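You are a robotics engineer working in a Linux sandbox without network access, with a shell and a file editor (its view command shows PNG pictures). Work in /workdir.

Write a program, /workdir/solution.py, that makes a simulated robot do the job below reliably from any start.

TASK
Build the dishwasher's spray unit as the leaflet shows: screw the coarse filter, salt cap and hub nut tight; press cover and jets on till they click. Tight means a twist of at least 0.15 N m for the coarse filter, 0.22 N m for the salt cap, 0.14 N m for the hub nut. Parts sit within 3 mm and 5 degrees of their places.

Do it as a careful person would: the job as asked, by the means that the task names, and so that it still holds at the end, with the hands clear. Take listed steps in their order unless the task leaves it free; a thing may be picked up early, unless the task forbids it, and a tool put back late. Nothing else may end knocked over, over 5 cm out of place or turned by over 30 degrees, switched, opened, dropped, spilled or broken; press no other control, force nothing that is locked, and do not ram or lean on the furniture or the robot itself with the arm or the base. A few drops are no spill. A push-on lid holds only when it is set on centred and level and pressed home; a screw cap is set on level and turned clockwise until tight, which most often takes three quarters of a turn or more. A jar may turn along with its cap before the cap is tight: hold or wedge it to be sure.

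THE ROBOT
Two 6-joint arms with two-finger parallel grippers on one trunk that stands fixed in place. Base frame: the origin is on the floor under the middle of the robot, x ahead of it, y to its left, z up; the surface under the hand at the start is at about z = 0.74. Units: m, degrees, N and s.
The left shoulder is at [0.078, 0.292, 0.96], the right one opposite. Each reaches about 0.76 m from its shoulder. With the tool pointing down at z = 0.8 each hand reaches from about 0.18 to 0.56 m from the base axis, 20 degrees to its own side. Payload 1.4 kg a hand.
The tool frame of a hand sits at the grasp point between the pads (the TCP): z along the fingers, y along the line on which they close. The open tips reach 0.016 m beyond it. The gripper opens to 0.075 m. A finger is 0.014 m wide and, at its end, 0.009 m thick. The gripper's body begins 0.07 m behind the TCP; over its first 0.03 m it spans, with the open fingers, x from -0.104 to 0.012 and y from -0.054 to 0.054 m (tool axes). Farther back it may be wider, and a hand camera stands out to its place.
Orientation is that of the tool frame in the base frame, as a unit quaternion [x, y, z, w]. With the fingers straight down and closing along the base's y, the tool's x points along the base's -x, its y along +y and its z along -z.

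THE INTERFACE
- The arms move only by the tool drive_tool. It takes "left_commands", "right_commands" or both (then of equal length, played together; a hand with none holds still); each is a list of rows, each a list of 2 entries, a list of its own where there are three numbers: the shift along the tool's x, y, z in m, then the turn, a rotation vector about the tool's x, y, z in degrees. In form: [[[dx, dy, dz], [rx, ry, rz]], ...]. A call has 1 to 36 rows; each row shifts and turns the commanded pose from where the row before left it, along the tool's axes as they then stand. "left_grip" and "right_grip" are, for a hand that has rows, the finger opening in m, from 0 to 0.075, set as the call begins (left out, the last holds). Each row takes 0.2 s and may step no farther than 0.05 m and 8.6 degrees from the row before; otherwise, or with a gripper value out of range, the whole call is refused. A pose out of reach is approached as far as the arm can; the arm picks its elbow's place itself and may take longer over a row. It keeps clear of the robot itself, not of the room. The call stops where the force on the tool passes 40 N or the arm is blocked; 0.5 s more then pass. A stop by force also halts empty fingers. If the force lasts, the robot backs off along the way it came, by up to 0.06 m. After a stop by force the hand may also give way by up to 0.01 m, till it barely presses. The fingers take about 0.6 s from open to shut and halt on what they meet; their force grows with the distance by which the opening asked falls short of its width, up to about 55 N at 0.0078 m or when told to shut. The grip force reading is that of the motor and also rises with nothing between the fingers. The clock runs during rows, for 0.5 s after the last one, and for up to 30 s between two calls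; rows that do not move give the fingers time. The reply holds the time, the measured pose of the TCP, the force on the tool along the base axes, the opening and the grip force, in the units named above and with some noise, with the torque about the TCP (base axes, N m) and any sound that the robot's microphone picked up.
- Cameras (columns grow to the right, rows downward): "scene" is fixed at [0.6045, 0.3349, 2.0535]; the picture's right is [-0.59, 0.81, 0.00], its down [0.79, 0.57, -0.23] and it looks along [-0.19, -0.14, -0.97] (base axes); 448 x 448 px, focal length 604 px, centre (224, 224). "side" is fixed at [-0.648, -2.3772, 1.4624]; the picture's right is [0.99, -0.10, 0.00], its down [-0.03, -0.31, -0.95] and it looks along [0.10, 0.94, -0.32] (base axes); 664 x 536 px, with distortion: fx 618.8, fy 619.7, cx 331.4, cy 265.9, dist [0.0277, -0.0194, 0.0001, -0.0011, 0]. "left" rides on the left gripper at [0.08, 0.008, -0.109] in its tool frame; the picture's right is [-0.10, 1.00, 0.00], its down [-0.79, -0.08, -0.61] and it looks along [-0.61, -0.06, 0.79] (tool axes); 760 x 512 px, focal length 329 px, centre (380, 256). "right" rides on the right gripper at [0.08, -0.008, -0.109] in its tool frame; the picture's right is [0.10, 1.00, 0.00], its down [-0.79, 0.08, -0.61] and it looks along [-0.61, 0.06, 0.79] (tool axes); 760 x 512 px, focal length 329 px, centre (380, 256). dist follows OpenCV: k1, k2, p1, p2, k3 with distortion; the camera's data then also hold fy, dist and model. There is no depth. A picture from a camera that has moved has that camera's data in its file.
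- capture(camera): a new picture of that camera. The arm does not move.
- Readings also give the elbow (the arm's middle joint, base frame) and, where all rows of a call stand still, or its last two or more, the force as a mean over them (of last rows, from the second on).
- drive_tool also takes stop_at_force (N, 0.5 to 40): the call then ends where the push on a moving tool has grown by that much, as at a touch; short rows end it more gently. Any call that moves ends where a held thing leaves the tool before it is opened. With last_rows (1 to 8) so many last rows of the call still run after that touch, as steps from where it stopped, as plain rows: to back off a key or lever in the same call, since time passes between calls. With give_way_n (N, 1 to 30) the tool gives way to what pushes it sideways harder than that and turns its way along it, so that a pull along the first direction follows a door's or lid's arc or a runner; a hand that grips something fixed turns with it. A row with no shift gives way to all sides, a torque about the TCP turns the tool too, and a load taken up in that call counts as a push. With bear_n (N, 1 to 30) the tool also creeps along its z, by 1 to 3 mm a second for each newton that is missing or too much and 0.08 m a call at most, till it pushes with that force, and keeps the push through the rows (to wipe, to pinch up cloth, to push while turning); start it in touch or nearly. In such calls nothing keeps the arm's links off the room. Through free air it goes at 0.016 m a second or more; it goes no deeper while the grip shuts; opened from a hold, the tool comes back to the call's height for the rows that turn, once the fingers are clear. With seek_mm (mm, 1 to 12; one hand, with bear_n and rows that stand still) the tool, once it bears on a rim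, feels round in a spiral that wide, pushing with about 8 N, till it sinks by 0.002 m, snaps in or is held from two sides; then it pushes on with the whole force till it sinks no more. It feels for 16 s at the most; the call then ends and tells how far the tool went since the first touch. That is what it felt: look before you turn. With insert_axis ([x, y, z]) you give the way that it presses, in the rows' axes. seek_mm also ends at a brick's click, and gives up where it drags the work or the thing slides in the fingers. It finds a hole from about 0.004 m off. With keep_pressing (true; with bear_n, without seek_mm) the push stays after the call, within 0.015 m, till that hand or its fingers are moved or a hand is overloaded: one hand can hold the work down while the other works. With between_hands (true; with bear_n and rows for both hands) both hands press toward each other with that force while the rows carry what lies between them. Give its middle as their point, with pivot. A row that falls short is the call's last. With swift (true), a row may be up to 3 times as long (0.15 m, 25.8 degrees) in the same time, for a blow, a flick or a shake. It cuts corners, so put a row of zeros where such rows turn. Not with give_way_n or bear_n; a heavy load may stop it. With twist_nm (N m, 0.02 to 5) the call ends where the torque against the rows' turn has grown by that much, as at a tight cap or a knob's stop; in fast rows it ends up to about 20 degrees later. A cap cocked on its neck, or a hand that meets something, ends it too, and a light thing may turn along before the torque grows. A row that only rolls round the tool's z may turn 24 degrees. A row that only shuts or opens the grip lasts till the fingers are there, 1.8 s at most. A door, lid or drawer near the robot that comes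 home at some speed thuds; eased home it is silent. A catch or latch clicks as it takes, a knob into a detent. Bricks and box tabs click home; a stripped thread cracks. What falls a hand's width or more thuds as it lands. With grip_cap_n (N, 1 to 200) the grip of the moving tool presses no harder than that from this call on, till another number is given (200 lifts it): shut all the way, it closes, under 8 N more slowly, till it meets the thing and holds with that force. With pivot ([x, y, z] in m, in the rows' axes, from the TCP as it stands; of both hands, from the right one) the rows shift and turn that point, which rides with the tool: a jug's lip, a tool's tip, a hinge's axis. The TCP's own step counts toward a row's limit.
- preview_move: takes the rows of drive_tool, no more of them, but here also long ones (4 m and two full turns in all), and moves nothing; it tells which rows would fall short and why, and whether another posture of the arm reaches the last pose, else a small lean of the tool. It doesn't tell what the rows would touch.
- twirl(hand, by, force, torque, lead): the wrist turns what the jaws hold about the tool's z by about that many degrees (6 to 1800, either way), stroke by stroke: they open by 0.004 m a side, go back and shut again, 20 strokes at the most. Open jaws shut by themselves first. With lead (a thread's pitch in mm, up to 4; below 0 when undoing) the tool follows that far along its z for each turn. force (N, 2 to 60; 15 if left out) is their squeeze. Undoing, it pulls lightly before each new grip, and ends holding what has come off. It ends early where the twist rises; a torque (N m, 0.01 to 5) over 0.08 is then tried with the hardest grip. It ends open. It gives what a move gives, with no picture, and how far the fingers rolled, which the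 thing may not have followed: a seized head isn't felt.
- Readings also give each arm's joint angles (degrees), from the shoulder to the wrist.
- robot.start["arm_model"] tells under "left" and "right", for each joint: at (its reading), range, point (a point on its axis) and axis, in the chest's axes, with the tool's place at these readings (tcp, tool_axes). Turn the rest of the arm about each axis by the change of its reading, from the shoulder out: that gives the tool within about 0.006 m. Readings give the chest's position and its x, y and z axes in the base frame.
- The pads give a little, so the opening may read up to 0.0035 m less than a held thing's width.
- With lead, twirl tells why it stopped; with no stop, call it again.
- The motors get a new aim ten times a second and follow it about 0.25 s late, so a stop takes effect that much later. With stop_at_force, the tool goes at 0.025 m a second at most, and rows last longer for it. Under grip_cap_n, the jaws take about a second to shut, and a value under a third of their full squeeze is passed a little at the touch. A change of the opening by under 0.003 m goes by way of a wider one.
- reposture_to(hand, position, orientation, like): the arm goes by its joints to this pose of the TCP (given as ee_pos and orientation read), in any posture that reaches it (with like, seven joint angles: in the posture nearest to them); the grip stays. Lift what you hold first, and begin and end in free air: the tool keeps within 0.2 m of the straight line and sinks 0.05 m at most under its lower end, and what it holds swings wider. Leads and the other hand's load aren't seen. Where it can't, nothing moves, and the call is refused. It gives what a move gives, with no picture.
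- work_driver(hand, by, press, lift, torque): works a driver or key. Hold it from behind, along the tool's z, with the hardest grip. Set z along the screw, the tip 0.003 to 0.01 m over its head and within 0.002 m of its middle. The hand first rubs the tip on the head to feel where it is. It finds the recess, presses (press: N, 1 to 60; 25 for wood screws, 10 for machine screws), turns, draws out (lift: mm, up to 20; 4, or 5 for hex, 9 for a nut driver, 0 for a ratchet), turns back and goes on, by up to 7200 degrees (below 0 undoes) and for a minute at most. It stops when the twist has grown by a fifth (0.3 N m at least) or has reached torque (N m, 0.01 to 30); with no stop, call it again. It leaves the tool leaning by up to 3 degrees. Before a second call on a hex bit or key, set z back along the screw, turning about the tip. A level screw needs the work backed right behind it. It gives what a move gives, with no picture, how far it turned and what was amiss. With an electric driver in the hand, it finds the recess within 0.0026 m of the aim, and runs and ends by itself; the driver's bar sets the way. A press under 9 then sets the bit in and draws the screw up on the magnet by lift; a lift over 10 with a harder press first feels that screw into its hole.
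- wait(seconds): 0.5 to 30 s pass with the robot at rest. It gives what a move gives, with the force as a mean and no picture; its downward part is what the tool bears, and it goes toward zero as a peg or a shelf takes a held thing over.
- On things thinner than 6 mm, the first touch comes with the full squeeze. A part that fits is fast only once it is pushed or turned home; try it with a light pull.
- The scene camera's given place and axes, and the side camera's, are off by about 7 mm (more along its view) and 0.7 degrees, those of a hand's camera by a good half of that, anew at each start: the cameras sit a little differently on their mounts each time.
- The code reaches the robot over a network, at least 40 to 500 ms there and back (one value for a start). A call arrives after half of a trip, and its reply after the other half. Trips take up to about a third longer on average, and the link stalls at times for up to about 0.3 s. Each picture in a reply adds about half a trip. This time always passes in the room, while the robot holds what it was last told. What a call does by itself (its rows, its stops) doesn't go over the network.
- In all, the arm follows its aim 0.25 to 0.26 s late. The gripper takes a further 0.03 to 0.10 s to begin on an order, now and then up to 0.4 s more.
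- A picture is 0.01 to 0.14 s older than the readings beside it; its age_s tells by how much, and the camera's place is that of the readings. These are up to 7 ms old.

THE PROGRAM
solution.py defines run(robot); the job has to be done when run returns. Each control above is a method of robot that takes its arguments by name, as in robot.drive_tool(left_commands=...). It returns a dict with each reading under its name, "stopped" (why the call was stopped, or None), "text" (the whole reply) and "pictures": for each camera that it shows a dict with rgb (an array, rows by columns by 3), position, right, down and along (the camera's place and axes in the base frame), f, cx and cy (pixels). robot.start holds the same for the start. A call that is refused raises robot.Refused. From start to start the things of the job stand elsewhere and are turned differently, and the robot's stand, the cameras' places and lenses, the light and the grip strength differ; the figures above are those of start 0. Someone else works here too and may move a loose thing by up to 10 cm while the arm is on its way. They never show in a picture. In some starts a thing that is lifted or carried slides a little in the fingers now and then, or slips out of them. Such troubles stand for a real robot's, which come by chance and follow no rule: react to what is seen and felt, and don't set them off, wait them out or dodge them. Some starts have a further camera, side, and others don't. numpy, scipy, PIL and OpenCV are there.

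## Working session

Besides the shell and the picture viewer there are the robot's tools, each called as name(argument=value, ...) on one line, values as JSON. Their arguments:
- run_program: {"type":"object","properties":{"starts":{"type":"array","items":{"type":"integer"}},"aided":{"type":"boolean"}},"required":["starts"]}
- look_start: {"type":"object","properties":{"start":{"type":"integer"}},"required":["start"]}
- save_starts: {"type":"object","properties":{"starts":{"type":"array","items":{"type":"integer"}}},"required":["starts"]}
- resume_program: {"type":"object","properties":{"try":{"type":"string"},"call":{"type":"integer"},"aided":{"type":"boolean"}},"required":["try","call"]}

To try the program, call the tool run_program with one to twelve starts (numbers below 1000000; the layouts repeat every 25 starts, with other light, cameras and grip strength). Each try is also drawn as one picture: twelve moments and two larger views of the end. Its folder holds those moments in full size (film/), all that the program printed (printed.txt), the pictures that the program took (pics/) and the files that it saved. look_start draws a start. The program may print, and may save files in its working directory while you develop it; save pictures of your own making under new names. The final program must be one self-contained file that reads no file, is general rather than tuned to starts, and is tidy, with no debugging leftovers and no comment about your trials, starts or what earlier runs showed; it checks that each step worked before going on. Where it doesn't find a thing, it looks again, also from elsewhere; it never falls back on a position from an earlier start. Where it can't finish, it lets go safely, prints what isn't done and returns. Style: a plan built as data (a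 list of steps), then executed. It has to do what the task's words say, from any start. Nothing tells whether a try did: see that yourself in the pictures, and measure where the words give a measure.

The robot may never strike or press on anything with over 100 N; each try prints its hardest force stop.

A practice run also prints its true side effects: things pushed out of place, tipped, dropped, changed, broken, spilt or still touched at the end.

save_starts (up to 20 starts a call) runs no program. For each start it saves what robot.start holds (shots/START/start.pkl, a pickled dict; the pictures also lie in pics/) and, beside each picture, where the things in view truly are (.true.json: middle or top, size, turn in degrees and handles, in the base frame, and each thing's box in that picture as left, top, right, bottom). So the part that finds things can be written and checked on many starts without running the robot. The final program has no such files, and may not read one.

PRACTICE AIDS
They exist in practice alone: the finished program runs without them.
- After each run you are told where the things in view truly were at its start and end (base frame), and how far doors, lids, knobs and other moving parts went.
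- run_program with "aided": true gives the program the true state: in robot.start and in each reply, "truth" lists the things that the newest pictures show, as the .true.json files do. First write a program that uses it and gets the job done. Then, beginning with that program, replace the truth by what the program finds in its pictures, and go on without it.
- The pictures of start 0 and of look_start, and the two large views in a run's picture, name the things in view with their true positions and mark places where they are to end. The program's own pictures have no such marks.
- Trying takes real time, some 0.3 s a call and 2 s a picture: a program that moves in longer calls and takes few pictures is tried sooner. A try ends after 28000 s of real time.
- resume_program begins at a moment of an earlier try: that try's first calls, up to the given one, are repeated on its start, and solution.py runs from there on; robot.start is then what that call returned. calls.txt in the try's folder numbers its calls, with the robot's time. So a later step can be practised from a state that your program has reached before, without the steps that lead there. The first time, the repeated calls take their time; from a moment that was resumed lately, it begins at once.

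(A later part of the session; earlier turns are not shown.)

```bash
cd /workdir && cat src/skills.py
```

```text
# ---------------------------------------------------------------- choosing how to carry a part

@dataclass
class Carry:
    """One arm takes a part from where it lies (turned as in source) to a target, holding it so."""
    cost: float
    arm: Arm
    grip: Grip
    hold: np.ndarray
    bite: np.ndarray = None   # how the fingers first meet the part
    swing: float = 0          # by how much the hand can turn it at the target
    source: np.ndarray = None
    target: np.ndarray = None


NO_CARRY = Carry(NEVER, None, None, None)


def holds(arms, grips, tilts, swings=(0,), stiffness=0.0):
    """All ways to hold a part, the plainest first."""
    found = [Carry(max(abs(tilt) / 5, stiffness * tilt ** 2) + grip.risk + (swings[0] - swing) / 40,
                   arm, grip, hold_for(grip, yaw, tilt), hold_for(grip, yaw, tilt, grip.roll), swing)
             for grip in grips for tilt in tilts for yaw in grip.yaws or (0,) for swing in swings for arm in arms]
    return sorted(found, key=lambda carry: carry.cost)


def taking(carry, part, things):
    """The carry with the best way to pick the part up from among the other things."""
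    sources = part.pose[None] if carry.grip.yaws else part.pose @ YAWS
    costs = pick_costs(carry.arm, part.kind, sources, carry.grip, carry.bite, things + [(part.kind.shape, part.pose)])
    costs += part.shuns(sources @ carry.bite)
    return replace(carry, cost=carry.cost + costs.min(), source=sources[costs.argmin()])


def serves(carry, planned, found):
    """Whether a way to pick a part up still does, now that the part was found a little elsewhere."""
    harder = strain(carry.arm, found @ carry.bite) - strain(carry.arm, planned @ carry.bite)
    return harder < 5 and np.linalg.norm(difference(found, planned) * (1, 1, 1, 0, 0, 0.015)) < 0.013


def leaving(carry, part, targets, rise, things):
    """The carry with the best of these places to bring the part down on."""
    costs = place_costs(carry.arm, targets, carry.grip, carry.hold, rise, things, carry.swing) + part.shuns(targets @ carry.hold)
    return replace(carry, cost=carry.cost + costs.min(), target=targets[costs.argmin()])


def cheapest(carries, complete, count=1, most=NEVER):
    """The cheapest possible ones of some carries, given in the order of their own cost, once each is completed."""
    found = []
    for carry in carries:
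        if carry.cost > (found[count - 1].cost if len(found) >= count else most):
            break
        found = sorted(found + [done for done in [complete(carry)] if done.cost < most], key=lambda done: done.cost)
    return found[:count]


def ease_of(arms, part, things):
    """The cost of the best way to pick a part up at all."""
    return (cheapest(holds(arms, part.kind.fetch_grips, TILTS), lambda carry: taking(carry, part, things)) or [NO_CARRY])[0].cost


def fetches_of(arms, part, things):
    """The best ways to pick a part up with each hand at each tilt, since a tilted hand reaches farther."""
    groups = [holds([arm], part.kind.fetch_grips, (tilt,)) for arm in arms for tilt in TILTS]
    found = [cheapest(group, lambda carry: taking(carry, part, things), 3 if part.kind.period else 1, 120) for group in groups]
    return sorted(sum(found, []), key=lambda carry: carry.cost)


def relay(part, fetches, mounts, things, later):
    """The best of the fetches, with a free place on the bench from which one of the mounts can take the part among the later things."""
    nearest = BENCH_EDGE + min(part.kind.radius, 0.03) + 0.012
    spots = pose(np.stack(np.meshgrid(np.arange(nearest, 0.26, 0.02), np.arange(-0.36, 0.37, 0.02), 0), -1).reshape(-1, 3))
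    places = spots[:, None] @ YAWS[::2 if part.kind.radius > 0.05 else 3]

    def clearance(places):
        turns = np.swapaxes(places, 0, 1)[:None if part.kind.radius > 0.05 else 1]
        return np.transpose([gaps(alike, part.kind.spheres, things, -1).min(1) for alike in turns])
    room = clearance(places)
    places, room = places[room.max(1) > 0.007], room[room.max(1) > 0.007]
    if not len(places):
        return NO_CARRY
    roofed = clearance(shifted(places, 0.07 * Z)) < 0.004
    crowding = 5 * (1 - room / 0.04) + 1500 * np.maximum(0.012 - room, 0) + 12 * roofed + NEVER * (room < 0.007)
    best = NO_CARRY
    varied = {(mount.arm, round(heading(mount.hold)) % 360, mount.hold[2, 2] > -0.9): mount for mount in reversed(mounts)}
    mounts = [(mount, strain(mount.arm, places @ mount.hold)) for mount in sorted(varied.values(), key=lambda mount: mount.cost)]
    for fetch, (mount, strains) in product(fetches, mounts):
        def total(leave, take, crowding):
            leave, take = (costs.reshape(len(crowding), -1) for costs in (leave, take))
            return fetch.cost + mount.cost + crowding + leave + (take if mount.grip.yaws else take.min(1, keepdims=True))
        if fetch.cost + mount.cost > best.cost - 2:
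            continue
        bounds = total(strain(fetch.arm, places @ fetch.hold), strains, crowding).min(1)
        for rows in np.array_split(np.argsort(bounds), len(bounds) // 8 + 1):
            if bounds[rows[0]] > best.cost - 4:
                break
            near = places[rows].reshape(-1, 4, 4)
            costs = total(place_costs(fetch.arm, near, fetch.grip, fetch.hold, 0.04, things),
                          pick_costs(mount.arm, part.kind, near, mount.grip, mount.hold, later), crowding[rows])
            if costs.min() < best.cost:
                best = replace(fetch, cost=costs.min(), target=near[costs.argmin()])
    return best


def choose(arms, part, mounts, things, fresh):
    """How to bring a part to one of the mounts, or else to a place from where that is easier. Also whether it is the former."""
    if not mounts:
        raise Failure("no hand can reach its place")
    direct = (cheapest(mounts, lambda carry: taking(carry, part, things)) or [NO_CARRY])[0]
    if direct.cost < mounts[0].cost + 8:
        return direct, True
    fetches = fetches_of(arms, part, things)
    fetch = relay(part, fetches, mounts, things, things)
    if fresh and fetches and fetches[0].cost > 6 and min(direct.cost, fetch.cost) > mounts[0].cost + fetches[0].cost + 14:
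        nearer = relay(part, fetches, holds(arms, part.kind.grips[:1], (0,)), things, things)
        fetch = nearer if nearer.cost + 10 < fetch.cost else fetch
    if min(direct.cost, fetch.cost) >= NEVER:
        raise Failure("no hand can bring it to its place")
    return (direct, True) if direct.cost < fetch.cost + 4 else (fetch, False)


def raised(kind):
    """A fallen part's next posture toward upright, and its pose in that one's frame from which it sinks into it by itself."""
    upright, after = KINDS[kind.name], POSTURES[kind.name][POSTURES[kind.name].index(kind) - 1]
    length, _, height = np.ptp(after.shape.bounds, axis=0)
    return after, stance(upright, after.tipped + min(0.4 * np.degrees(np.arctan2(length, height)), 20)) @ inverse(stance(upright, kind.tipped))


def rightings(arms, part, things):
    """The ways to take a fallen part with the hand leaning one way, and set it down raised with the hand leaning the other."""
    (after, lean), grip, found = raised(part.kind), part.kind.grips[0], []
    angle = np.degrees(np.linalg.norm(rotvec(lean[:3, :3])))
    for arm, camera in product(arms, (46, 40, 34)):
        for hold in hold_for(grip, 180, camera), hold_for(grip, 0, camera - angle):
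            carry = relay(Part(after), [Carry(0, arm, grip, lean @ hold)], holds(arms, after.grips[:1], (0,)), things, things)
            if carry.arm:
                found.append(replace(carry, hold=hold, bite=hold, target=carry.target @ lean))
    return sorted(found, key=lambda carry: carry.cost)


def trailing(path, part):
    """Where a part stands after a cup has drawn it along these points."""
    return pose((path[-1] - (CUP_BORE - part.kind.radius) * unit(path[-1] - path[-2])) * (1, 1, 0))


def drawing(carry, stops, things):
    """The carry with the best poses for a round part along these points, turning a little from each to the next."""
    places = pose(stops[:, None], YAWS[::2, :3, :3])
    worst = cost_of(carry.arm, (places @ carry.hold).reshape(-1, 1, 4, 4), carry.grip.opening, things).reshape(len(stops), -1)
    ways = [[k] for k in range(worst.shape[1])]
    for before, costs in zip(worst, worst[1:]):
        options = np.array([np.roll(before, step) + 0.2 * abs(step) for step in (-1, 0, 1)])
        ways = [ways[(k + 1 - option) % len(ways)] + [k] for k, option in enumerate(options.argmin(0))]
        costs[:] = np.maximum(costs, options.min(0)) + 0.02 * costs
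    return replace(carry, cost=carry.cost + worst[-1].min(), target=places[np.arange(len(stops)), ways[worst[-1].argmin()]])


def furrows(cup, part, things):
    """The free paths of a cup that is set over a part, shifted a little and drawn along two legs. The short and roomy ones come first."""
    play = CUP_BORE - part.kind.radius
    rim = np.c_[cup.kind.shape.edges[::3, :3] + 1.5 * SKIM * Z, np.zeros(len(cup.kind.shape.edges[::3]))]
    body = np.vstack([rim, (0, 0, 0.004, part.kind.radius)])
    ways = turned(YAWS[:, :3, :3], X)

    def room(points):
        clear = gaps(pose(points.reshape(-1, 3)), body, things, -1).min(1)
        return np.minimum(clear, points.reshape(-1, 3)[:, 0] - BENCH_EDGE - 0.012).reshape(points.shape[:-1])

    grid = np.stack(np.meshgrid(*[np.arange(-0.026, 0.0261, 0.001)] * 2, 0), -1).reshape(-1, 3)
    drops, starts = part.pose[:3, 3] + np.array([unit(grid) * np.minimum(np.linalg.norm(grid, axis=1), play - 0.0015)[:, None], grid])
    first = np.minimum(np.minimum(room(drops), room(starts)), 0.006) - 0.03 * np.linalg.norm(grid, axis=1)
    drops, starts, first = (values[np.argsort(-first)[:600:3]] for values in (drops, starts, first))
    bends = starts[:, None, None] + ways[::5, None] * np.arange(0.015, 0.26, 0.015)[:, None]
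    least = np.minimum(np.minimum.accumulate(np.array([room(points) for points in bends]), 2), first[:, None, None])
    way, length = np.nonzero(least.max(0) > 0.001)
    start = least.argmax(0)[way, length]
    ends = bends[start, way, length][:, None, None] + ways[::5, None] * np.array([[0.025], [0.05], [0.075]])
    then = np.minimum(np.minimum.accumulate(room(ends), 2), least[start, way, length][:, None, None])
    bend, ends = np.nonzero(then > 0.001)[0], ends[then > 0.001]
    paths = np.stack([drops[start][bend], starts[start][bend], bends[start, way, length][bend], ends], 1)
    return paths[np.argsort(20 * np.linalg.norm(np.diff(paths, axis=1), axis=2).sum(1) - 600 * then[then > 0.001] - 100 * room(ends))]


def rakings(arms, cup, part, things, later):
    """The ways to set a cup over a part and draw it out to where a hand can take it. Their targets are the cup's whole path."""
    tried, best = [], []
    for path in furrows(cup, part, things):
        end = trailing(path, part)
        if len(tried) > 120 or best and best[0].cost < 14:
            break
        if all(np.linalg.norm(end[:3, 3] - other) > 0.015 for other in tried):
            tried.append(end[:3, 3])
            most = best[0].cost - 3 if best else 60
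            takes = cheapest(holds(arms, part.kind.grips, (0, -7, 14, -14, 21, 34)), lambda carry: taking(carry, Part(part.kind, end), later), most=min(most, 20))
            if takes:
                drawn = np.vstack([np.linspace(a, b, int(np.linalg.norm(b - a) / 0.022) + 2)[1:] for a, b in zip(path, path[1:])])
                over_feet = FIXTURES.distance(drawn).min() < cup.kind.radius + 0.008
                stops = np.vstack([path[0] + np.outer((0.11, 0.06, 0.015, 0), Z), drawn]) + (SKIM if over_feet else SKIM / 2) * Z
                carries = [replace(carry, cost=carry.cost + takes[0].cost) for carry in holds(arms, cup.kind.grips, TILTS)]
                best = cheapest(carries, lambda carry: drawing(carry, stops, things), 8, most) or best
    return best


# ---------------------------------------------------------------- gripping and setting down

SQUEEZE = 35   # N


class Hands(Workplace):
    """Gripping, carrying and setting down."""

    def hover(self, part, carry):
        """Brings the hand to just before a part, as wide open as there is room for."""
        tool = part.pose @ carry.bite @ pose(-HOVER * Z)
        roomy = gaps(tool[None], hand_spheres(OPEN), self.scene.things()).min() > 0.008
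        self.travel(carry.arm, tool, OPEN if roomy else carry.grip.opening)

    def locate(self, part, carry):
        """Looks at a loose part and its neighbours from near by, and leaves the hand before it."""
        arm, view, before = carry.arm, None, part.pose
        if screened(part.pose @ carry.bite @ pose(-HOVER * Z) @ arm.mount(), part.kind, part.pose, self.scene.things(part)) > 0.25:
            view = self.facing(arm, part.pose[:3, 3], 0.13, range(0, 360, 15), part)
        self.hover(part, carry) if view is None else self.travel(arm, view)
        picture = self.picture(arm, self.look(arm))
        fit = self.scene.recognise(picture, part, part.kind, before, 0.25)[0]
        if not fit:
            part.pose, part.upset = None, True
            fit = self.scene.search(picture, part)
        found = fit and (fit.pose if part.kind.period else pose(fit.pose[:3, 3], before[:3, :3]))
        if not fit or fit.kind is not part.kind or not serves(carry, before, found):
            self.scene.place(part, fit)
            self.scene.update(picture)
            raise Failure("it is not where it was")
        part.pose = found
        note("located", part.kind.name, mm(part.pose, before))
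        snap("at", picture, [(part.kind.shape, part.pose)], 1, (130, 30, 630, 380))
        if view is not None:
            self.hover(part, carry)

    def close_on(self, part, at, carry):
        """Goes down along the fingers and grips a part that stands there."""
        arm, grip, goal = carry.arm, carry.grip, at @ carry.bite
        above = (part.kind.face - grip.height + 0.006) / -goal[2, 2]
        for back, pace, force, tolerance in (0.05, 0.012, 20, 0.0015), (above, 0.012, 15, 0.001), (0, 0.005, 10, 0.0006):
            if not arm.approach(goal @ pose(-back * Z), pace, force, tolerance, grip.opening) and back < 0.05:
                note("blocked", back, mm(arm.tool, goal), mm(arm.tool), arm.force)
                raise Failure("the fingers met something beside it")
        note("down", mm(arm.tool, goal))
        arm.grip = grip
        arm.call([STILL], 0, grip_cap_n=SQUEEZE)
        note("shut", arm.width, arm.reply[arm.hand + "_gripper_force"], mm(arm.tool, goal))
        if not arm.gripping:
            arm.call([STILL], grip.opening)
            raise Failure("the fingers did not close on it")
        off = apply(inverse(arm.tool), apply(at, (*grip.xy, grip.height)))[1]
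        arm.part, arm.hold = part, carry.hold @ inverse(goal) @ arm.tool @ pose(off * Y)

    def pick(self, part, carry):
        arm, part.pose = carry.arm, carry.source
        note("=====", part.kind.name, "%.1f" % carry.cost, arm.hand, carry.grip, "tilt %.0f" % np.degrees(np.arccos(-carry.hold[2, 2])), carry.swing, mm(carry.source), np.round(carry.target[..., :3, 3] * 1000))
        part.shunned += (part.pose @ carry.bite,)
        self.locate(part, carry)
        self.close_on(part, part.pose, carry)
        part.pose, part.loose = None, False
        shift = sidestep(arm, hand_spheres(arm.width), self.load(arm), self.scene.things())
        if shift.any():
            arm.go(shifted(arm.tool, shift + 0.003 * Z), 0.006, stop_at_force=12)
        arm.go(shifted(arm.tool, 0.03 * Z), 0.008)
        note("lifted", arm.width, shift, said(arm.reply))
        self.check_grip(arm)

    def check_grip(self, arm):
        if not arm.gripping:
            raise Failure("it slipped from the fingers")

    def check_hold(self, arm):
        """Looks where the part sits in the fingers, also if it has slid. Returns the picture."""
        self.check_grip(arm)
        kind, picture = arm.part.kind, self.picture(arm, self.look(arm))
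        near, far = (picture.fit(kind.shape, arm.held, reframed(spread(shift, turns), arm.tool[:3, :3]), reach=reach) for shift, turns, reach in (
            ((2, 0.6, 0.8), (0.5, 1, 1 * bool(kind.period)), 10), ((4, 1, 4), (1.5, 5, 3 * bool(kind.period)), 22)))
        fit = far if far.count > 1.15 * near.count + 2 else near
        note("in hand %.2f %d / %.2f %d" % (near.share, near.count, far.share, far.count), *(mm(inverse(arm.tool) @ f.pose, inverse(arm.hold)) for f in (near, far)))
        if fit.good(0.55):
            arm.hold = inverse(fit.pose) @ arm.tool
        snap("held", picture, [(kind.shape, arm.held)], 1, (130, 30, 630, 380))
        return picture

    def release(self, arm):
        """Opens the fingers and draws them back."""
        arm.relax()
        arm.call([STILL], arm.grip.opening)
        arm.part = None
        arm.go(arm.tool @ pose(-0.02 * Z), 0.008)
        arm.go(shifted(arm.tool, 0.03 * Z), 0.015)

    def lay_aside(self, arm, target):
        part = arm.part
        self.travel(arm, shifted(target, 0.03 * Z) @ arm.hold)
        self.check_hold(arm)
        arm.go(shifted(target, 0.008 * Z) @ arm.hold, stop_at_force=12)
        for force in 6, 8, 10:
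            height = arm.held[2, 3] - target[2, 3]
            stopped = arm.push(height, force)
            note("aside", said(arm.reply), mm(arm.held, target))
            if not stopped or not 0.002 < arm.held[2, 3] - target[2, 3] < height - 0.001:
                break
        self.check_grip(arm)
        part.pose, part.loose = pose(arm.held[:3, 3] * (1, 1, 0), turn(Z, heading(arm.held))), True
        self.release(arm)

    def put_down(self, arm):
        """Lays the held part on any free place of the bench."""
        things = self.scene.things()
        for drop in 0, 0.003, 0.008:
            carry = Carry(0, arm, arm.grip, shifted(arm.hold, drop * Z))
            spot = relay(arm.part, [carry], [carry], things, things).target
            if spot is not None:
                return self.lay_aside(arm, spot)
        raise Failure("there is no free place for it")

    def fetch(self, part, uses):
        """Takes a part in hand for one of the carries that uses() lists, by way of other places on the bench if need be."""
        for moves in range(4):
            carry, direct = choose(self.arms, part, uses(), self.scene.things(part), not moves)
            self.pick(part, carry)
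            if direct:
                return carry
            self.lay_aside(carry.arm, carry.target)
        raise Failure("no hand can bring it to its place")

    def stand_up(self, part):
        """Sets a fallen part on its foot again, a quarter turn at a time."""
        for _ in range(5):
            if part.kind.tipped:
                after, lean = raised(part.kind)
                ways = rightings(self.arms, part, self.scene.things(part))
                carry = self.fetch(part, lambda: ways)
                self.lay_aside(carry.arm, carry.target)
                part.kind, part.pose = after, shifted(carry.target @ inverse(lean), (part.pose - carry.target)[:3, 3] * (1, 1, 0))
                self.examine(part)
        if part.kind.tipped:
            raise Failure("it does not stand up")

    def examine(self, part):
        """Looks from above at how a part has come to rest."""
        for arm, distance in product((self.busy, self.other(self.busy)), (0.09, 0.15)):
            view = self.facing(arm, part.pose[:3, 3], distance, range(0, 360, 15), part)
            if view is not None:
                self.travel(arm, view)
                self.scene.update(self.picture(arm, self.look(arm)))
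                note("examined", part.kind.name, part.kind.tipped, part.pose is not None and mm(part.pose))
                break
        self.survey([part])
        if part.pose is None:
            raise Missing("it is nowhere to be seen")

    def rake(self, cup, part, uses):
        """Sets the cup over a part that the fingers cannot get at, draws it out and puts the cup back."""
        carry = self.fetch(cup, uses)
        arm, path = carry.arm, carry.target[:, :3, 3]
        self.travel(arm, carry.target[0] @ arm.hold)
        self.check_hold(arm)
        part.upset = True
        for place in carry.target[1:]:
            goal = place @ arm.hold
            there = arm.approach(goal, 0.005, 10, 0.001)
            note("rake", there, mm(place), mm(arm.tool, goal), arm.force)
            self.check_grip(arm)
            if not there:
                raise Failure("the cup is held up")
        part.pose = trailing(path, part)
        arm.go(shifted(arm.tool, -0.004 * unit(path[-1] - path[-2])))
        arm.go(shifted(arm.tool, 0.03 * Z), 0.006)
        self.put_down(arm)
        self.examine(part)
        if np.linalg.norm((part.pose - trailing(path, part))[:2, 3]) > 0.012:
            raise Failure("it has not come along with the cup")
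```

```bash
cd /workdir && cat src/job.py src/main.py src/world.py
```

```text
# ---------------------------------------------------------------- looking

class Workplace:
    """The two arms, what they know of themselves and of the bench, and their moves through free air."""

    def __init__(self, robot):
        self.robot, self.arms = robot, [Arm(robot, hand) for hand in ("left", "right")]
        self.calibration = Calibration(self.arms)
        self.scene = Scene(inverse(self.calibration.tub))
        self.cells = np.stack(np.meshgrid(*(np.arange(a + 0.05, b - 0.02, 0.015) for a, b in zip(*AREA)), 0.008), -1).reshape(-1, 3)
        self.views, self.busy = {}, self.arms[0]

    def other(self, arm):
        return self.arms[arm.side > 0]

    def obstacles(self, arm):
        return self.scene.things() + [(HAND, self.other(arm).tool)]

    def load(self, arm):
        """The spheres of what the hand holds, in the tool's frame."""
        if arm.part is None:
            return np.zeros((0, 4))
        return np.c_[apply(inverse(arm.hold), arm.part.kind.spheres[:, :3]), arm.part.kind.spheres[:, 3]]

    def travel(self, arm, goal, width=OPEN):
        """Brings a hand to a pose in free air. The other one makes room, unless it holds something."""
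        if self.other(arm).part is None:
            self.park(self.other(arm))
        arm.parked, self.busy = False, arm
        self.fly(arm, goal, width)

    def park(self, arm, outward=20):
        if not arm.parked:
            goals = inverse(self.calibration.tub) @ pose([(0.24, arm.side * y, 1.03) for y in (0.365, 0.33, 0.295, 0.26)], attitude(arm.side * outward, 0))
            self.fly(arm, goals[np.argmax(np.minimum(gaps(goals, hand_spheres(OPEN), self.scene.fixed).min(1), 0.015))], OPEN)
            arm.parked = True

    def fly(self, arm, goal, width):
        spheres = np.vstack([hand_spheres(arm.width if arm.part else width), self.load(arm)])
        path = route(arm, goal, spheres, self.obstacles(arm), 0.03 if arm.part else 0.04)
        if arm.follow(path, None if arm.part else width):
            raise Failure(f"the {arm.hand} hand was stopped on its way: {arm.reply['stopped']}")
        arm.settle(goal, 0.003, 2)

    def picture(self, arm, shot, joints=None):
        return Picture(shot, arm.true(arm.joints if joints is None else joints) @ arm.mount(), arm.mount(), arm.width)

    def look(self, arm):
        """Takes a picture and learns from the fingers and the tub in it how the arm truly stands."""
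        shot, calibration = arm.capture(), self.calibration
        if arm.width > OPEN - 0.003:
            picture = Picture(shot, arm.mount(), arm.mount(), arm.width)
            if calibration.seen(arm, False):
                fit = picture.fit(fingers_shape(arm.width), pose(), spread(2, 0.3), reach=4, masked=False)
            else:
                fit = find_fingers(picture, arm.width, np.arange(-0.012, 0.013, 0.002))
            if fit.good(0.7):
                calibration.add(arm, picture.camera, fit, False)
                if calibration.seen(arm, False) == 1:
                    calibration.solve()
        picture, known = self.picture(arm, shot), calibration.seen(arm, True)
        others = self.scene.things()[3:] + ([(arm.part.kind.shape, arm.tool @ inverse(arm.hold))] if arm.part else [])
        doubt = spread(12, 3) if known < 3 else spread(4, 0.8)
        fit = picture.fit(TUB, pose(), doubt, others, reach=(45, 25, 20, 10)[min(known, 3)])
        fit = picture.fit(TUB, pose(), doubt, others, reach=4, guess=fit.pose)
        if not known and not fit.good(0.86, 150):
            fit = find_tub(picture)
        note("look", arm.hand, "tub %.2f %d" % (fit.share, fit.count), mm(fit.pose))
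        if fit.good(0.84, 70):
            calibration.add(arm, picture.camera, fit, True)
            calibration.solve()
            self.scene.fixed[3] = TRUNK, inverse(calibration.tub)
        return shot

    def facing(self, arm, target, distance, yaws, part=None):
        """A free pose in reach from which the hand's camera looks down on a point, and on a part there, if there is one."""
        rotations = attitude(*(g.ravel() for g in np.meshgrid(yaws, (0, 10, 20, 30, 40))))
        tools = pose(target - distance * rotations[:, :, 2], rotations)
        costs = strain(arm, tools) - 10 * unit((tools @ arm.mount())[:, :3, 3] - target)[:, 2]
        costs += NEVER * (gaps(tools, hand_spheres(OPEN), self.scene.things()).min(1) < 0.025)
        for k in np.flatnonzero(costs < NEVER / 2) if part else ():
            costs[k] += 30 * screened(tools[k] @ arm.mount(), part.kind, part.pose, self.scene.things(part))
        return tools[np.argmin(costs)] if costs.min() < NEVER / 2 else None

    def calibrate(self):
        """Finds the tub, and has each hand look at it from several sides."""
        for arm in self.arms:
            if arm.tool[2, 3] < 0.25:
                arm.go(shifted(arm.tool, (0.26 - arm.tool[2, 3]) * Z), 0.03)
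            self.look(arm)
        for y in 0, -0.2, 0.2, -0.1, 0.1:
            if not any(self.calibration.seen(arm, True) for arm in self.arms):
                arm = self.arms[y <= 0]
                view = self.facing(arm, np.array([0, y, 0.06]), 0.22, range(0, 360, 15))
                if view is not None:
                    self.travel(arm, view)
                    self.look(arm)
        shots, target = [], np.array([0, -0.02, 0.08])
        for arm in self.arms:
            for k, (yaw, distance) in enumerate(((-60, 0.15), (60, 0.15), (0, 0.11), (-30, 0.18), (30, 0.18), (0, 0.2))):
                goal = self.facing(arm, target, distance, [yaw + angle_about(Z, X, target - apply(arm.stand, arm.chain.points[0]))])
                if goal is not None and (k < 3 or self.calibration.seen(arm, True) < 3):
                    self.travel(arm, goal)
                    shots.append((arm, self.look(arm), arm.joints))
            if self.calibration.seen(arm, True) < 2:
                raise Failure(f"the {arm.hand} hand's camera does not find the tub")
        return [self.picture(*shot) for shot in shots]

    def look_afresh(self):
        """Forgets where the loose parts are and finds them again."""
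        parts = [part for part in self.scene.parts if part.loose]
        for part in parts:
            part.pose = None
        self.survey(parts)

    def survey(self, wanted, pictures=()):
        """Looks over the bench, each time where most is still unseen, till the wanted parts are all found."""
        solid = self.scene.fixed[:1] + self.scene.fixed[3:]
        for arm in self.arms:
            if arm not in self.views:
                self.views[arm] = viewpoints(arm, self.cells, self.scene.fixed)
        unseen, used = np.ones(len(self.cells)), {arm: np.zeros(len(self.views[arm][0]), bool) for arm in self.arms}
        for picture in pictures:
            self.scene.update(picture)
            unseen[in_view(picture.camera, self.cells, solid)] *= 0.2
        for _ in range(24):
            if all(part.pose is not None for part in wanted):
                return
            gains = {arm: (self.views[arm][1] @ unseen) * ~used[arm] * (0.6 if arm.parked else 1) for arm in self.arms}
            arm = max(self.arms, key=lambda arm: gains[arm].max())
            best = np.argmax(gains[arm])
            used[arm][best] = True
            unseen[self.views[arm][1][best]] *= 0.1
            self.travel(arm, self.views[arm][0][best])
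            self.scene.update(self.picture(arm, self.look(arm)))
            note("survey", arm.hand, [part.kind.name for part in wanted if part.pose is None])


def run(robot):
    job, open_steps = Job(robot), list(PLAN)
    try:
        while open_steps:
            job.do(open_steps[0])
            del open_steps[0]
        print("The spray unit is built.")
    except Failure as failure:
        print(failure, "Not done:", ", ".join(str(step) for step in open_steps if step.needed))
    job.withdraw()


# ---------------------------------------------------------------- what stands where

@dataclass(eq=False)
class Part:
    kind: Kind
    pose: np.ndarray = None   # in the tub's frame; None while it is not known
    loose: bool = True        # False once it is in a hand or mounted
    upset: bool = False       # True once it may have fallen
    shunned: tuple = ()       # poses of the tool in which it has been tried

    def shuns(self, tools):
        """The extra cost of tool poses that are near those."""
        return sum(8 * (np.linalg.norm(difference(tools, tool) * np.repeat((20, 3), 3), axis=1) < 1) for tool in self.shunned)


class Scene:
    """The parts' places as the pictures so far have shown them."""

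    def __init__(self, trunk):
        self.fixed = [(TUB, pose()), (FIXTURES, pose()), LEAFLETS, (TRUNK, trunk)]
        self.parts = [Part(kind) for kind in KINDS.values() for _ in range(2 if "jet" in kind.name else 1)]
        self.rest, self.blade = self.named("washer rest")[0], self.named("spray arm")[0]

    def named(self, name):
        return [part for part in self.parts if part.kind.name == name]

    def things(self, *but):
        return self.fixed + [(part.kind.shape, part.pose) for part in self.parts if part.pose is not None and part not in but]

    def level(self, kind, at):
        """The height at which a part would stand there: on the bench, in or on the tub, or for a ring on the rest's bar."""
        if at[2, 3] > BELLY and TUB.hides(100 * Z, at[None, :3, 3] * (1, 1, 0))[0]:
            sinks = at[1, 3] > -0.045 and kind.radius < 0.05 and self.named("mesh plate")[0].loose
            return FLOOR if sinks else PLATE_TOP
        if kind.face > 0.007 or kind.period:
            return 0.0
        return REST_TOP * (self.rest.pose is None or np.all(np.abs(apply(inverse(self.rest.pose), at[:3, 3])[:2]) < (0.062, 0.014)))

    def recognise(self, picture, part, kind, at, flattest=0.5):
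        """The fit if the picture shows the part in about that posture and pose, and whether the place was in plain view."""
        others = picture.screens(kind.shape, at, self.things(part))
        whole = len(picture.edges(kind.shape, at, masked=False)[0])
        shown = len(picture.edges(kind.shape, at, others)[0]) / max(whole, 1)
        steep = unit(picture.camera[:3, 3] - at[:3, 3])[2]
        if shown < 0.55 or steep < flattest:
            return None, False
        fit = fitted(picture, kind, at, others)
        plausible = fit.good(0.45, 0.3 * whole) and (painted(picture, kind, fit.pose, others) or part.pose is not None and fit.share > (0.7 if kind.tipped else 0.82))
        if plausible and part.upset:
            fit = likeliest(picture, fit, others)
        if plausible and fit.good(0.64, 0.45 * whole * (fit.kind is kind)):
            return fit, True
        return None, shown > 0.8 and steep > 0.6

    def free(self, part, kind, at):
        """Whether the part could stand there without being in or on a fixture or a larger thing."""
        cores = [apply(at, kind.spheres[:, :3] * (1, 1, flat)) for flat in (1, 0.1)]
        smaller = [other for other in self.parts[self.parts.index(part):] if other.kind.name != kind.name and other.loose]
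        return all(np.mean(shape.distance(apply(inverse(there), core)) < 0) < 0.25 for shape, there in self.things(part, *smaller) for core in cores)

    def update(self, picture):
        """Follows the loose parts that a picture shows and searches it for missing ones."""
        for part in (part for part in self.parts if part.loose):
            if part.pose is not None:
                part.pose[2, 3] = self.level(part.kind, part.pose)
                fit, plain = self.recognise(picture, part, part.kind, part.pose)
                if plain:
                    self.place(part, fit)
            if part.pose is None or not self.free(part, part.kind, part.pose):
                part.pose = None
                self.place(part, self.search(picture, part))

    def place(self, part, fit):
        """Notes a part as a fit has it, or as missing."""
        part.kind, part.pose = (fit.kind, fit.pose) if fit else (part.kind, None)
        if fit:
            part.pose[2, 3] = self.level(part.kind, part.pose)

    def search(self, picture, part):
        """The fit of a missing part in a picture, or None. One that may have fallen is also sought on its side and on the tub."""
        upright = KINDS[part.kind.name]
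        levels = {self.level(upright, self.rest.pose), 0.0} if self.rest.pose is not None else {self.level(upright, pose(X))}
        if part.upset:
            levels |= {self.level(upright, pose((*xy, RIM))) for xy in (NECK, SUMP)}
        fits = []
        for kind, level in product(POSTURES[upright.name][:1 + part.upset], levels):
            for at in candidates(picture, kind, level, AREA, self.fixed[:1]):
                if self.level(kind, at) == level and self.free(part, kind, at):
                    fit = self.recognise(picture, part, kind, at)[0]
                    if fit and self.free(part, fit.kind, fit.pose):
                        fits.append(fit)
                        break
        return max(fits, key=lambda fit: fit.share, default=None)
```

```bash
cd /workdir && cat src/arm.py
```

```text
# ---------------------------------------------------------------- arms

JOINTS = [0, 1, 3, 4, 5, 6]
DOWN = np.diag([-1.0, 1.0, -1.0])
OPEN = 0.075
PLAY = np.array([0.13, 0.25, 0.17, 0.22, 0.22, 0.2])   # degrees by which each joint trails its command
STIFFNESS = 620    # N for each metre by which the command lies below what the tool touches
LEAST_ELBOW = 25   # degrees; a straighter arm follows badly
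STILL = [[0, 0, 0], [0, 0, 0]]


def exact(axes):
    """The rotation nearest to three rounded axes."""
    return Rotation.from_matrix(np.transpose(axes)).as_matrix()


def camera_of(shot):
    return pose(shot["position"], exact([shot["right"], shot["down"], shot["along"]]))


def eased(length, pace):
    """The shares of a way at each row, for a soft start and end."""
    return (1 - np.cos(np.linspace(0, np.pi, int(1.5 * length / pace) + 2)[1:, None])) / 2


class Chain:
    """An arm's kinematics as its motors know them: a swivel, three parallel joints and a wrist. Angles in degrees."""

    def __init__(self, model, chest):
        self.home, self.limits, points, axes = (np.array(model[key], float)[JOINTS] for key in ("at", "range", "point", "axis"))
        self.limits[2, 0] = LEAST_ELBOW
        self.points, self.axes = apply(chest, points), unit(axes) @ chest[:3, :3].T
        self.tool = chest @ pose(model["tcp"], exact(model["tool_axes"]))
        self.wrist = self.points[5] + self.axes[5] * dot(self.points[4] - self.points[5], self.axes[5])

    def forward(self, joints):
        T = self.tool
        for i in reversed(range(6)):
            rotation = turn(self.axes[i], joints[..., i] - self.home[i])
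            T = pose(self.points[i] - rotation @ self.points[i], rotation) @ T
        return T

    def solve(self, T):
        """The joints for poses; where one is too far, the elbow's angle lies below its limit."""
        (swivel, hinge, _, _, side, shaft), points = self.axes, self.points
        rotation = T[..., :3, :3] @ self.tool[:3, :3].T
        wrist = T[..., :3, 3] + turned(rotation, self.wrist - self.tool[:3, 3]) - points[0]
        swing = angle_about(swivel, self.wrist - points[0], wrist)
        rotation, wrist = turn(swivel, -swing) @ rotation, points[0] + turned(turn(swivel, -swing), wrist)
        new_shaft = turned(rotation, shaft)
        new_side = unit(np.cross(hinge, new_shaft)) * np.sign(dot(side, np.cross(hinge, shaft)))
        pitch = angle_about(hinge, side, new_side)
        yaw = angle_about(new_side, turned(turn(hinge, pitch), shaft), new_shaft)
        roll = angle_about(new_shaft, new_side, turned(rotation, side))
        span = wrist + turned(turn(hinge, pitch), points[3] - self.wrist) - points[1]
        upper, fore, span = (v - dot(v, hinge)[..., None] * hinge for v in (points[2] - points[1], points[3] - points[2], span))
        cosine = (dot(span, span) - dot(upper, upper) - dot(fore, fore)) / (2 * np.sqrt(dot(upper, upper) * dot(fore, fore)))
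        elbow = np.degrees(np.arccos(np.clip(cosine, -1, 1))) - angle_about(hinge, upper, fore)
        kept = np.maximum(elbow, LEAST_ELBOW - self.home[2])
        shoulder = angle_about(hinge, upper + turned(turn(hinge, kept), fore), span)
        return wrap(self.home + np.stack([swing, shoulder, elbow, pitch - shoulder - kept, yaw, roll], -1))

    def slack(self, joints):
        """How many degrees the joints stay within their limits."""
        return np.minimum(joints - self.limits[:, 0], self.limits[:, 1] - joints).min(-1)


class Arm:
    """One arm. Its errors (joint offsets, sag, base, camera mount) turn readings into true poses and back."""

    DOUBT = np.r_[[0.4] * 3, [2.2] * 3, [0.0015] * 3, np.radians([0.15, 0.3, 0.2]), [0.004] * 3, np.radians([0.3] * 3)]
    EASY = np.array([0.0, 30, 90, 60, 90, 0])

    def __init__(self, robot, hand):
        self.robot, self.hand, self.side = robot, hand, 1 if hand == "left" else -1
        start = robot.start
        self.chain = Chain(start["arm_model"][hand], pose(start["chest position"], exact(start["chest axes"])))
        self.leaning, self.mount_offsets = np.zeros(6), []
        self.part, self.grip, self.hold, self.parked, self.sounds = None, None, None, False, []
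        self.calibrate(np.zeros(len(self.DOUBT)), pose())
        self.read(start)
        self.given_mount = inverse(self.reading) @ camera_of(start["pictures"][hand])

    def read(self, reply):
        self.reply, self.width, self.force = reply, reply[self.hand + "_width"], reply[self.hand + "_wrist_force"]
        self.sounds += re.findall(r"snap|click|pop|crack|thud", str(reply.get("heard")))
        self.reading = pose(reply[self.hand + "_ee_pos"], Rotation.from_quat(reply[self.hand + "_orientation"]).as_matrix())
        self.joints = self.chain.solve(self.reading)

    def rest(self):
        """Waits till the arm has stopped swinging."""
        for _ in range(8):
            before = self.reading
            self.read(self.robot.wait(seconds=0.5))
            if np.abs(difference(self.reading, before)[:3]).max() < 0.00025:
                break

    def capture(self):
        """Takes a picture at rest. The camera's place in it is the newest and finest reading of the arm."""
        self.rest()
        shot = self.robot.capture(camera=self.hand)["pictures"][self.hand]
        self.mount_offsets.append(difference(inverse(self.reading) @ camera_of(shot), self.given_mount))
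        self.joints = self.chain.solve(camera_of(shot) @ inverse(nudged(self.given_mount, np.median(self.mount_offsets, 0))))
        return shot

    def bend(self, joints, errors):
        """By how much the joints truly differ from their readings: their offsets, and the sag under the arm's weight."""
        slopes = np.concatenate([np.cumsum(joints[..., 1:4], -1) - (0, 14, 0), 90 - joints[..., 4:5]], -1)
        return errors[:6] + np.sin(np.radians(slopes)) @ np.diag([0, 0.55, 0.25, 0.9, 0.4, 0])[1:5]

    def base(self, errors):
        """Where the arm is truly mounted, given that its readings are nearly right in an easy posture."""
        lean = rot(errors[9:12] + (0, -0.0168, 0))
        read, bent = self.chain.forward(np.array([self.EASY, self.EASY + self.bend(self.EASY, errors)]))[:, :3, 3]
        return pose(read - lean @ bent + errors[6:9] + (-0.0006, 0, 0.0016), lean)

    def bent(self, joints, errors):
        return self.chain.forward(joints + self.bend(joints, errors))

    def true(self, joints):
        """Where the tool is at these readings, in the tub's frame."""
        return self.stand @ self.bent(joints, self.errors)

    def mount(self, errors=None):
        return nudged(self.given_mount, (self.errors if errors is None else errors)[12:])

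    def calibrate(self, errors, tub):
        self.errors, self.stand = errors, inverse(tub) @ self.base(errors)

    def aim(self, T):
        """The joint readings at which the tool truly is at T."""
        joints = self.chain.solve(inverse(self.stand) @ T)
        return joints - self.bend(joints - self.errors[:6], self.errors)

    def reaches(self, T, spare=1.0):
        return self.chain.slack(self.aim(T)) > spare

    @property
    def tool(self):
        return self.true(self.joints)

    @property
    def twist(self):
        """The torque against a clockwise turn, with the joints' friction in it."""
        return self.reply[self.hand + "_moment"][2]

    @property
    def gripping(self):
        return abs(self.width - self.grip.width + 0.0015) < 0.004

    @property
    def held(self):
        """Where the part in the hand is."""
        return self.tool @ inverse(self.hold)

    def call(self, rows, grip=None, **options):
        self.read(self.robot.drive_tool(**{self.hand + "_commands": rows}, **({} if grip is None else {self.hand + "_grip": float(grip)}), **options))
        return self.reply

    def follow(self, path, grip=None, play=PLAY, **options):
        """Leads the joints through a path, a row for each step, with the command ahead by the play of each joint."""
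        last, commands = self.joints, [self.joints + play * self.leaning]
        for joints in path:
            moving = np.abs(joints - last) > 0.025
            self.leaning, last = np.where(moving, np.sign(joints - last), self.leaning), np.where(moving, joints, last)
            commands.append(last + play * self.leaning)
        poses = self.chain.forward(np.array(commands))
        rows = []
        for A, B in zip(poses, poses[1:]):
            step = difference(B, A)
            count = int(max(np.linalg.norm(step[:3]) / 0.049, np.linalg.norm(step[3:]) / np.radians(8.4))) + 1
            for k in range(count):
                back = (rot(step[3:] * k / count) @ A[:3, :3]).T
                rows.append([(back @ step[:3] / count).tolist(), np.degrees(back @ step[3:] / count).tolist()])
        for k in range(0, len(rows), 36):
            if self.call(rows[k:k + 36], grip, **options)["stopped"]:
                break
        return self.reply["stopped"]

    def line(self, start, end, pace):
        """The joints along a straight way, drawn in where it is out of reach."""
        step = difference(end, start)
        return self.within_limits(self.aim(nudged(start, eased(max(np.linalg.norm(step[:3]), 0.3 * np.linalg.norm(step[3:])), pace) * step)))

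    def sweep(self, start, end, pace):
        """The joints on their own straight way between two poses."""
        start, end = self.within_limits(self.aim(start)), self.within_limits(self.aim(end))
        step = difference(self.true(end), self.true(start))
        return start + eased(max(np.linalg.norm(step[:3]), np.abs(end - start).max() / 190), pace) * (end - start)

    def within_limits(self, joints):
        return np.clip(joints, self.chain.limits[:, 0], self.chain.limits[:, 1] - 0.5)

    def go(self, goal, pace=0.01, grip=None, **options):
        return self.follow(self.line(self.tool, goal, pace), grip, **options)

    def push(self, depth, force):
        """Goes down by about that much, or till it pushes with that force. Returns whether it met it."""
        stopped = self.go(shifted(self.tool, -(depth + force / (0.8 * STIFFNESS)) * Z), 0.004, stop_at_force=force)
        self.relax()
        return bool(stopped)

    def relax(self):
        """Takes the weight off whatever the tool bears on."""
        for _ in range(4):
            if self.force[2] > 3:
                self.go(shifted(self.tool, 0.8 * self.force[2] / STIFFNESS * Z))

    def miss(self, goal):
        step = difference(goal, self.tool)
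        return max(np.linalg.norm(step[:2]), 0.5 * abs(step[2]), 0.04 * np.linalg.norm(step[3:]))

    def settle(self, goal, tolerance=0.0004, tries=9):
        """Takes out what friction has left of a move, in ever smaller steps. Gives up where something is in the way."""
        strained = 0
        for _ in range(tries):
            miss = self.miss(goal)
            if miss < tolerance:
                break
            gain = 1 if miss > 0.002 else np.array([0.7, 0.7, 0.45, 0.3, 0.3, 0.3])
            stopped = self.follow(self.line(self.tool, nudged(self.tool, gain * difference(goal, self.tool)), 0.005), play=PLAY / 2)
            strained = strained + miss if self.miss(goal) > max(0.003, 0.8 * miss) else 0
            if stopped or strained > 0.008:
                break
        return self.miss(goal)

    def approach(self, goal, pace, force, tolerance, grip=None):
        """Goes to a pose among things. Returns whether it got there. Friction stops it too, but then the next try gets farther."""
        stalls = 0
        for more in 0, 3, 3, 4, 5, 5:
            before = self.miss(goal)
            stopped = self.go(goal, pace, grip, stop_at_force=force + more)
            if more or stopped: note("approach", bool(stopped), mm(self.tool, goal), self.force)
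            if self.miss(goal) < (0.003 if stopped else 0.005):
                return self.settle(goal, tolerance, 9 if tolerance < 0.001 else 5) < 0.003
            stalls += self.miss(goal) > before - 0.001
            if stalls > 1:
                break
        return False


class Calibration:
    """Finds the errors of both arms and the tub's place from all sightings of the tub and of the fingers."""

    def __init__(self, arms):
        self.arms, self.place, self.sightings = arms, np.array([0.4, 0, 0]), {arm: ([], []) for arm in arms}
        for arm in arms:
            arm.calibrate(arm.errors, self.tub)

    @staticmethod
    def on_bench(place):
        return pose((*place[:2], BENCH), turn(Z, place[2]))

    @property
    def tub(self):
        return self.on_bench(self.place)

    def seen(self, arm, is_tub):
        return len(self.sightings[arm][is_tub])

    def add(self, arm, camera, fit, is_tub):
        """A fit made with the camera supposed there: of the tub in the room, or of the fingers in the tool's frame."""
        noise = np.linalg.inv(spread(0.6, 0.12) if is_tub else spread(0.3, 0.25))
        values, vectors = np.linalg.eigh(noise - noise @ np.linalg.solve(fit.information + noise, noise))
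        if is_tub and not any(self.seen(other, True) for other in self.arms):
            self.place = np.r_[(self.tub @ fit.pose)[:2, 3], heading(self.tub @ fit.pose)]
        self.sightings[arm][is_tub].append((arm.joints, inverse(camera) @ fit.pose, (vectors * np.sqrt(np.maximum(values, 0))).T))

    def misses(self, guess):
        misses = [(guess[:3] - self.place) * 1e-3]
        for arm, errors in zip(self.arms, np.split(guess[3:] * np.tile(Arm.DOUBT, 2), 2)):
            for is_tub, sightings in enumerate(self.sightings[arm]):
                if sightings:
                    joints, seen, weights = map(np.array, zip(*sightings))
                    seen = arm.mount(errors) @ seen
                    if is_tub:
                        seen = inverse(self.on_bench(guess)) @ arm.base(errors) @ arm.bent(joints, errors) @ seen
                    miss = turned(weights, difference(seen, pose()))
                    size = dot(miss, miss)[:, None] + 1e-9
                    misses.append((miss * np.sqrt(30 * np.log1p(size / 30) / size)).ravel())
        return np.concatenate(misses + [guess[3:]])

    def solve(self):
        guess = np.concatenate([self.place] + [arm.errors / Arm.DOUBT for arm in self.arms])
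        guess = least_squares(self.misses, guess, x_scale="jac", max_nfev=12, ftol=1e-4).x
        self.place = guess[:3]
        for arm, errors in zip(self.arms, np.split(guess[3:], 2)):
            arm.calibrate(errors * Arm.DOUBT, self.tub)
```

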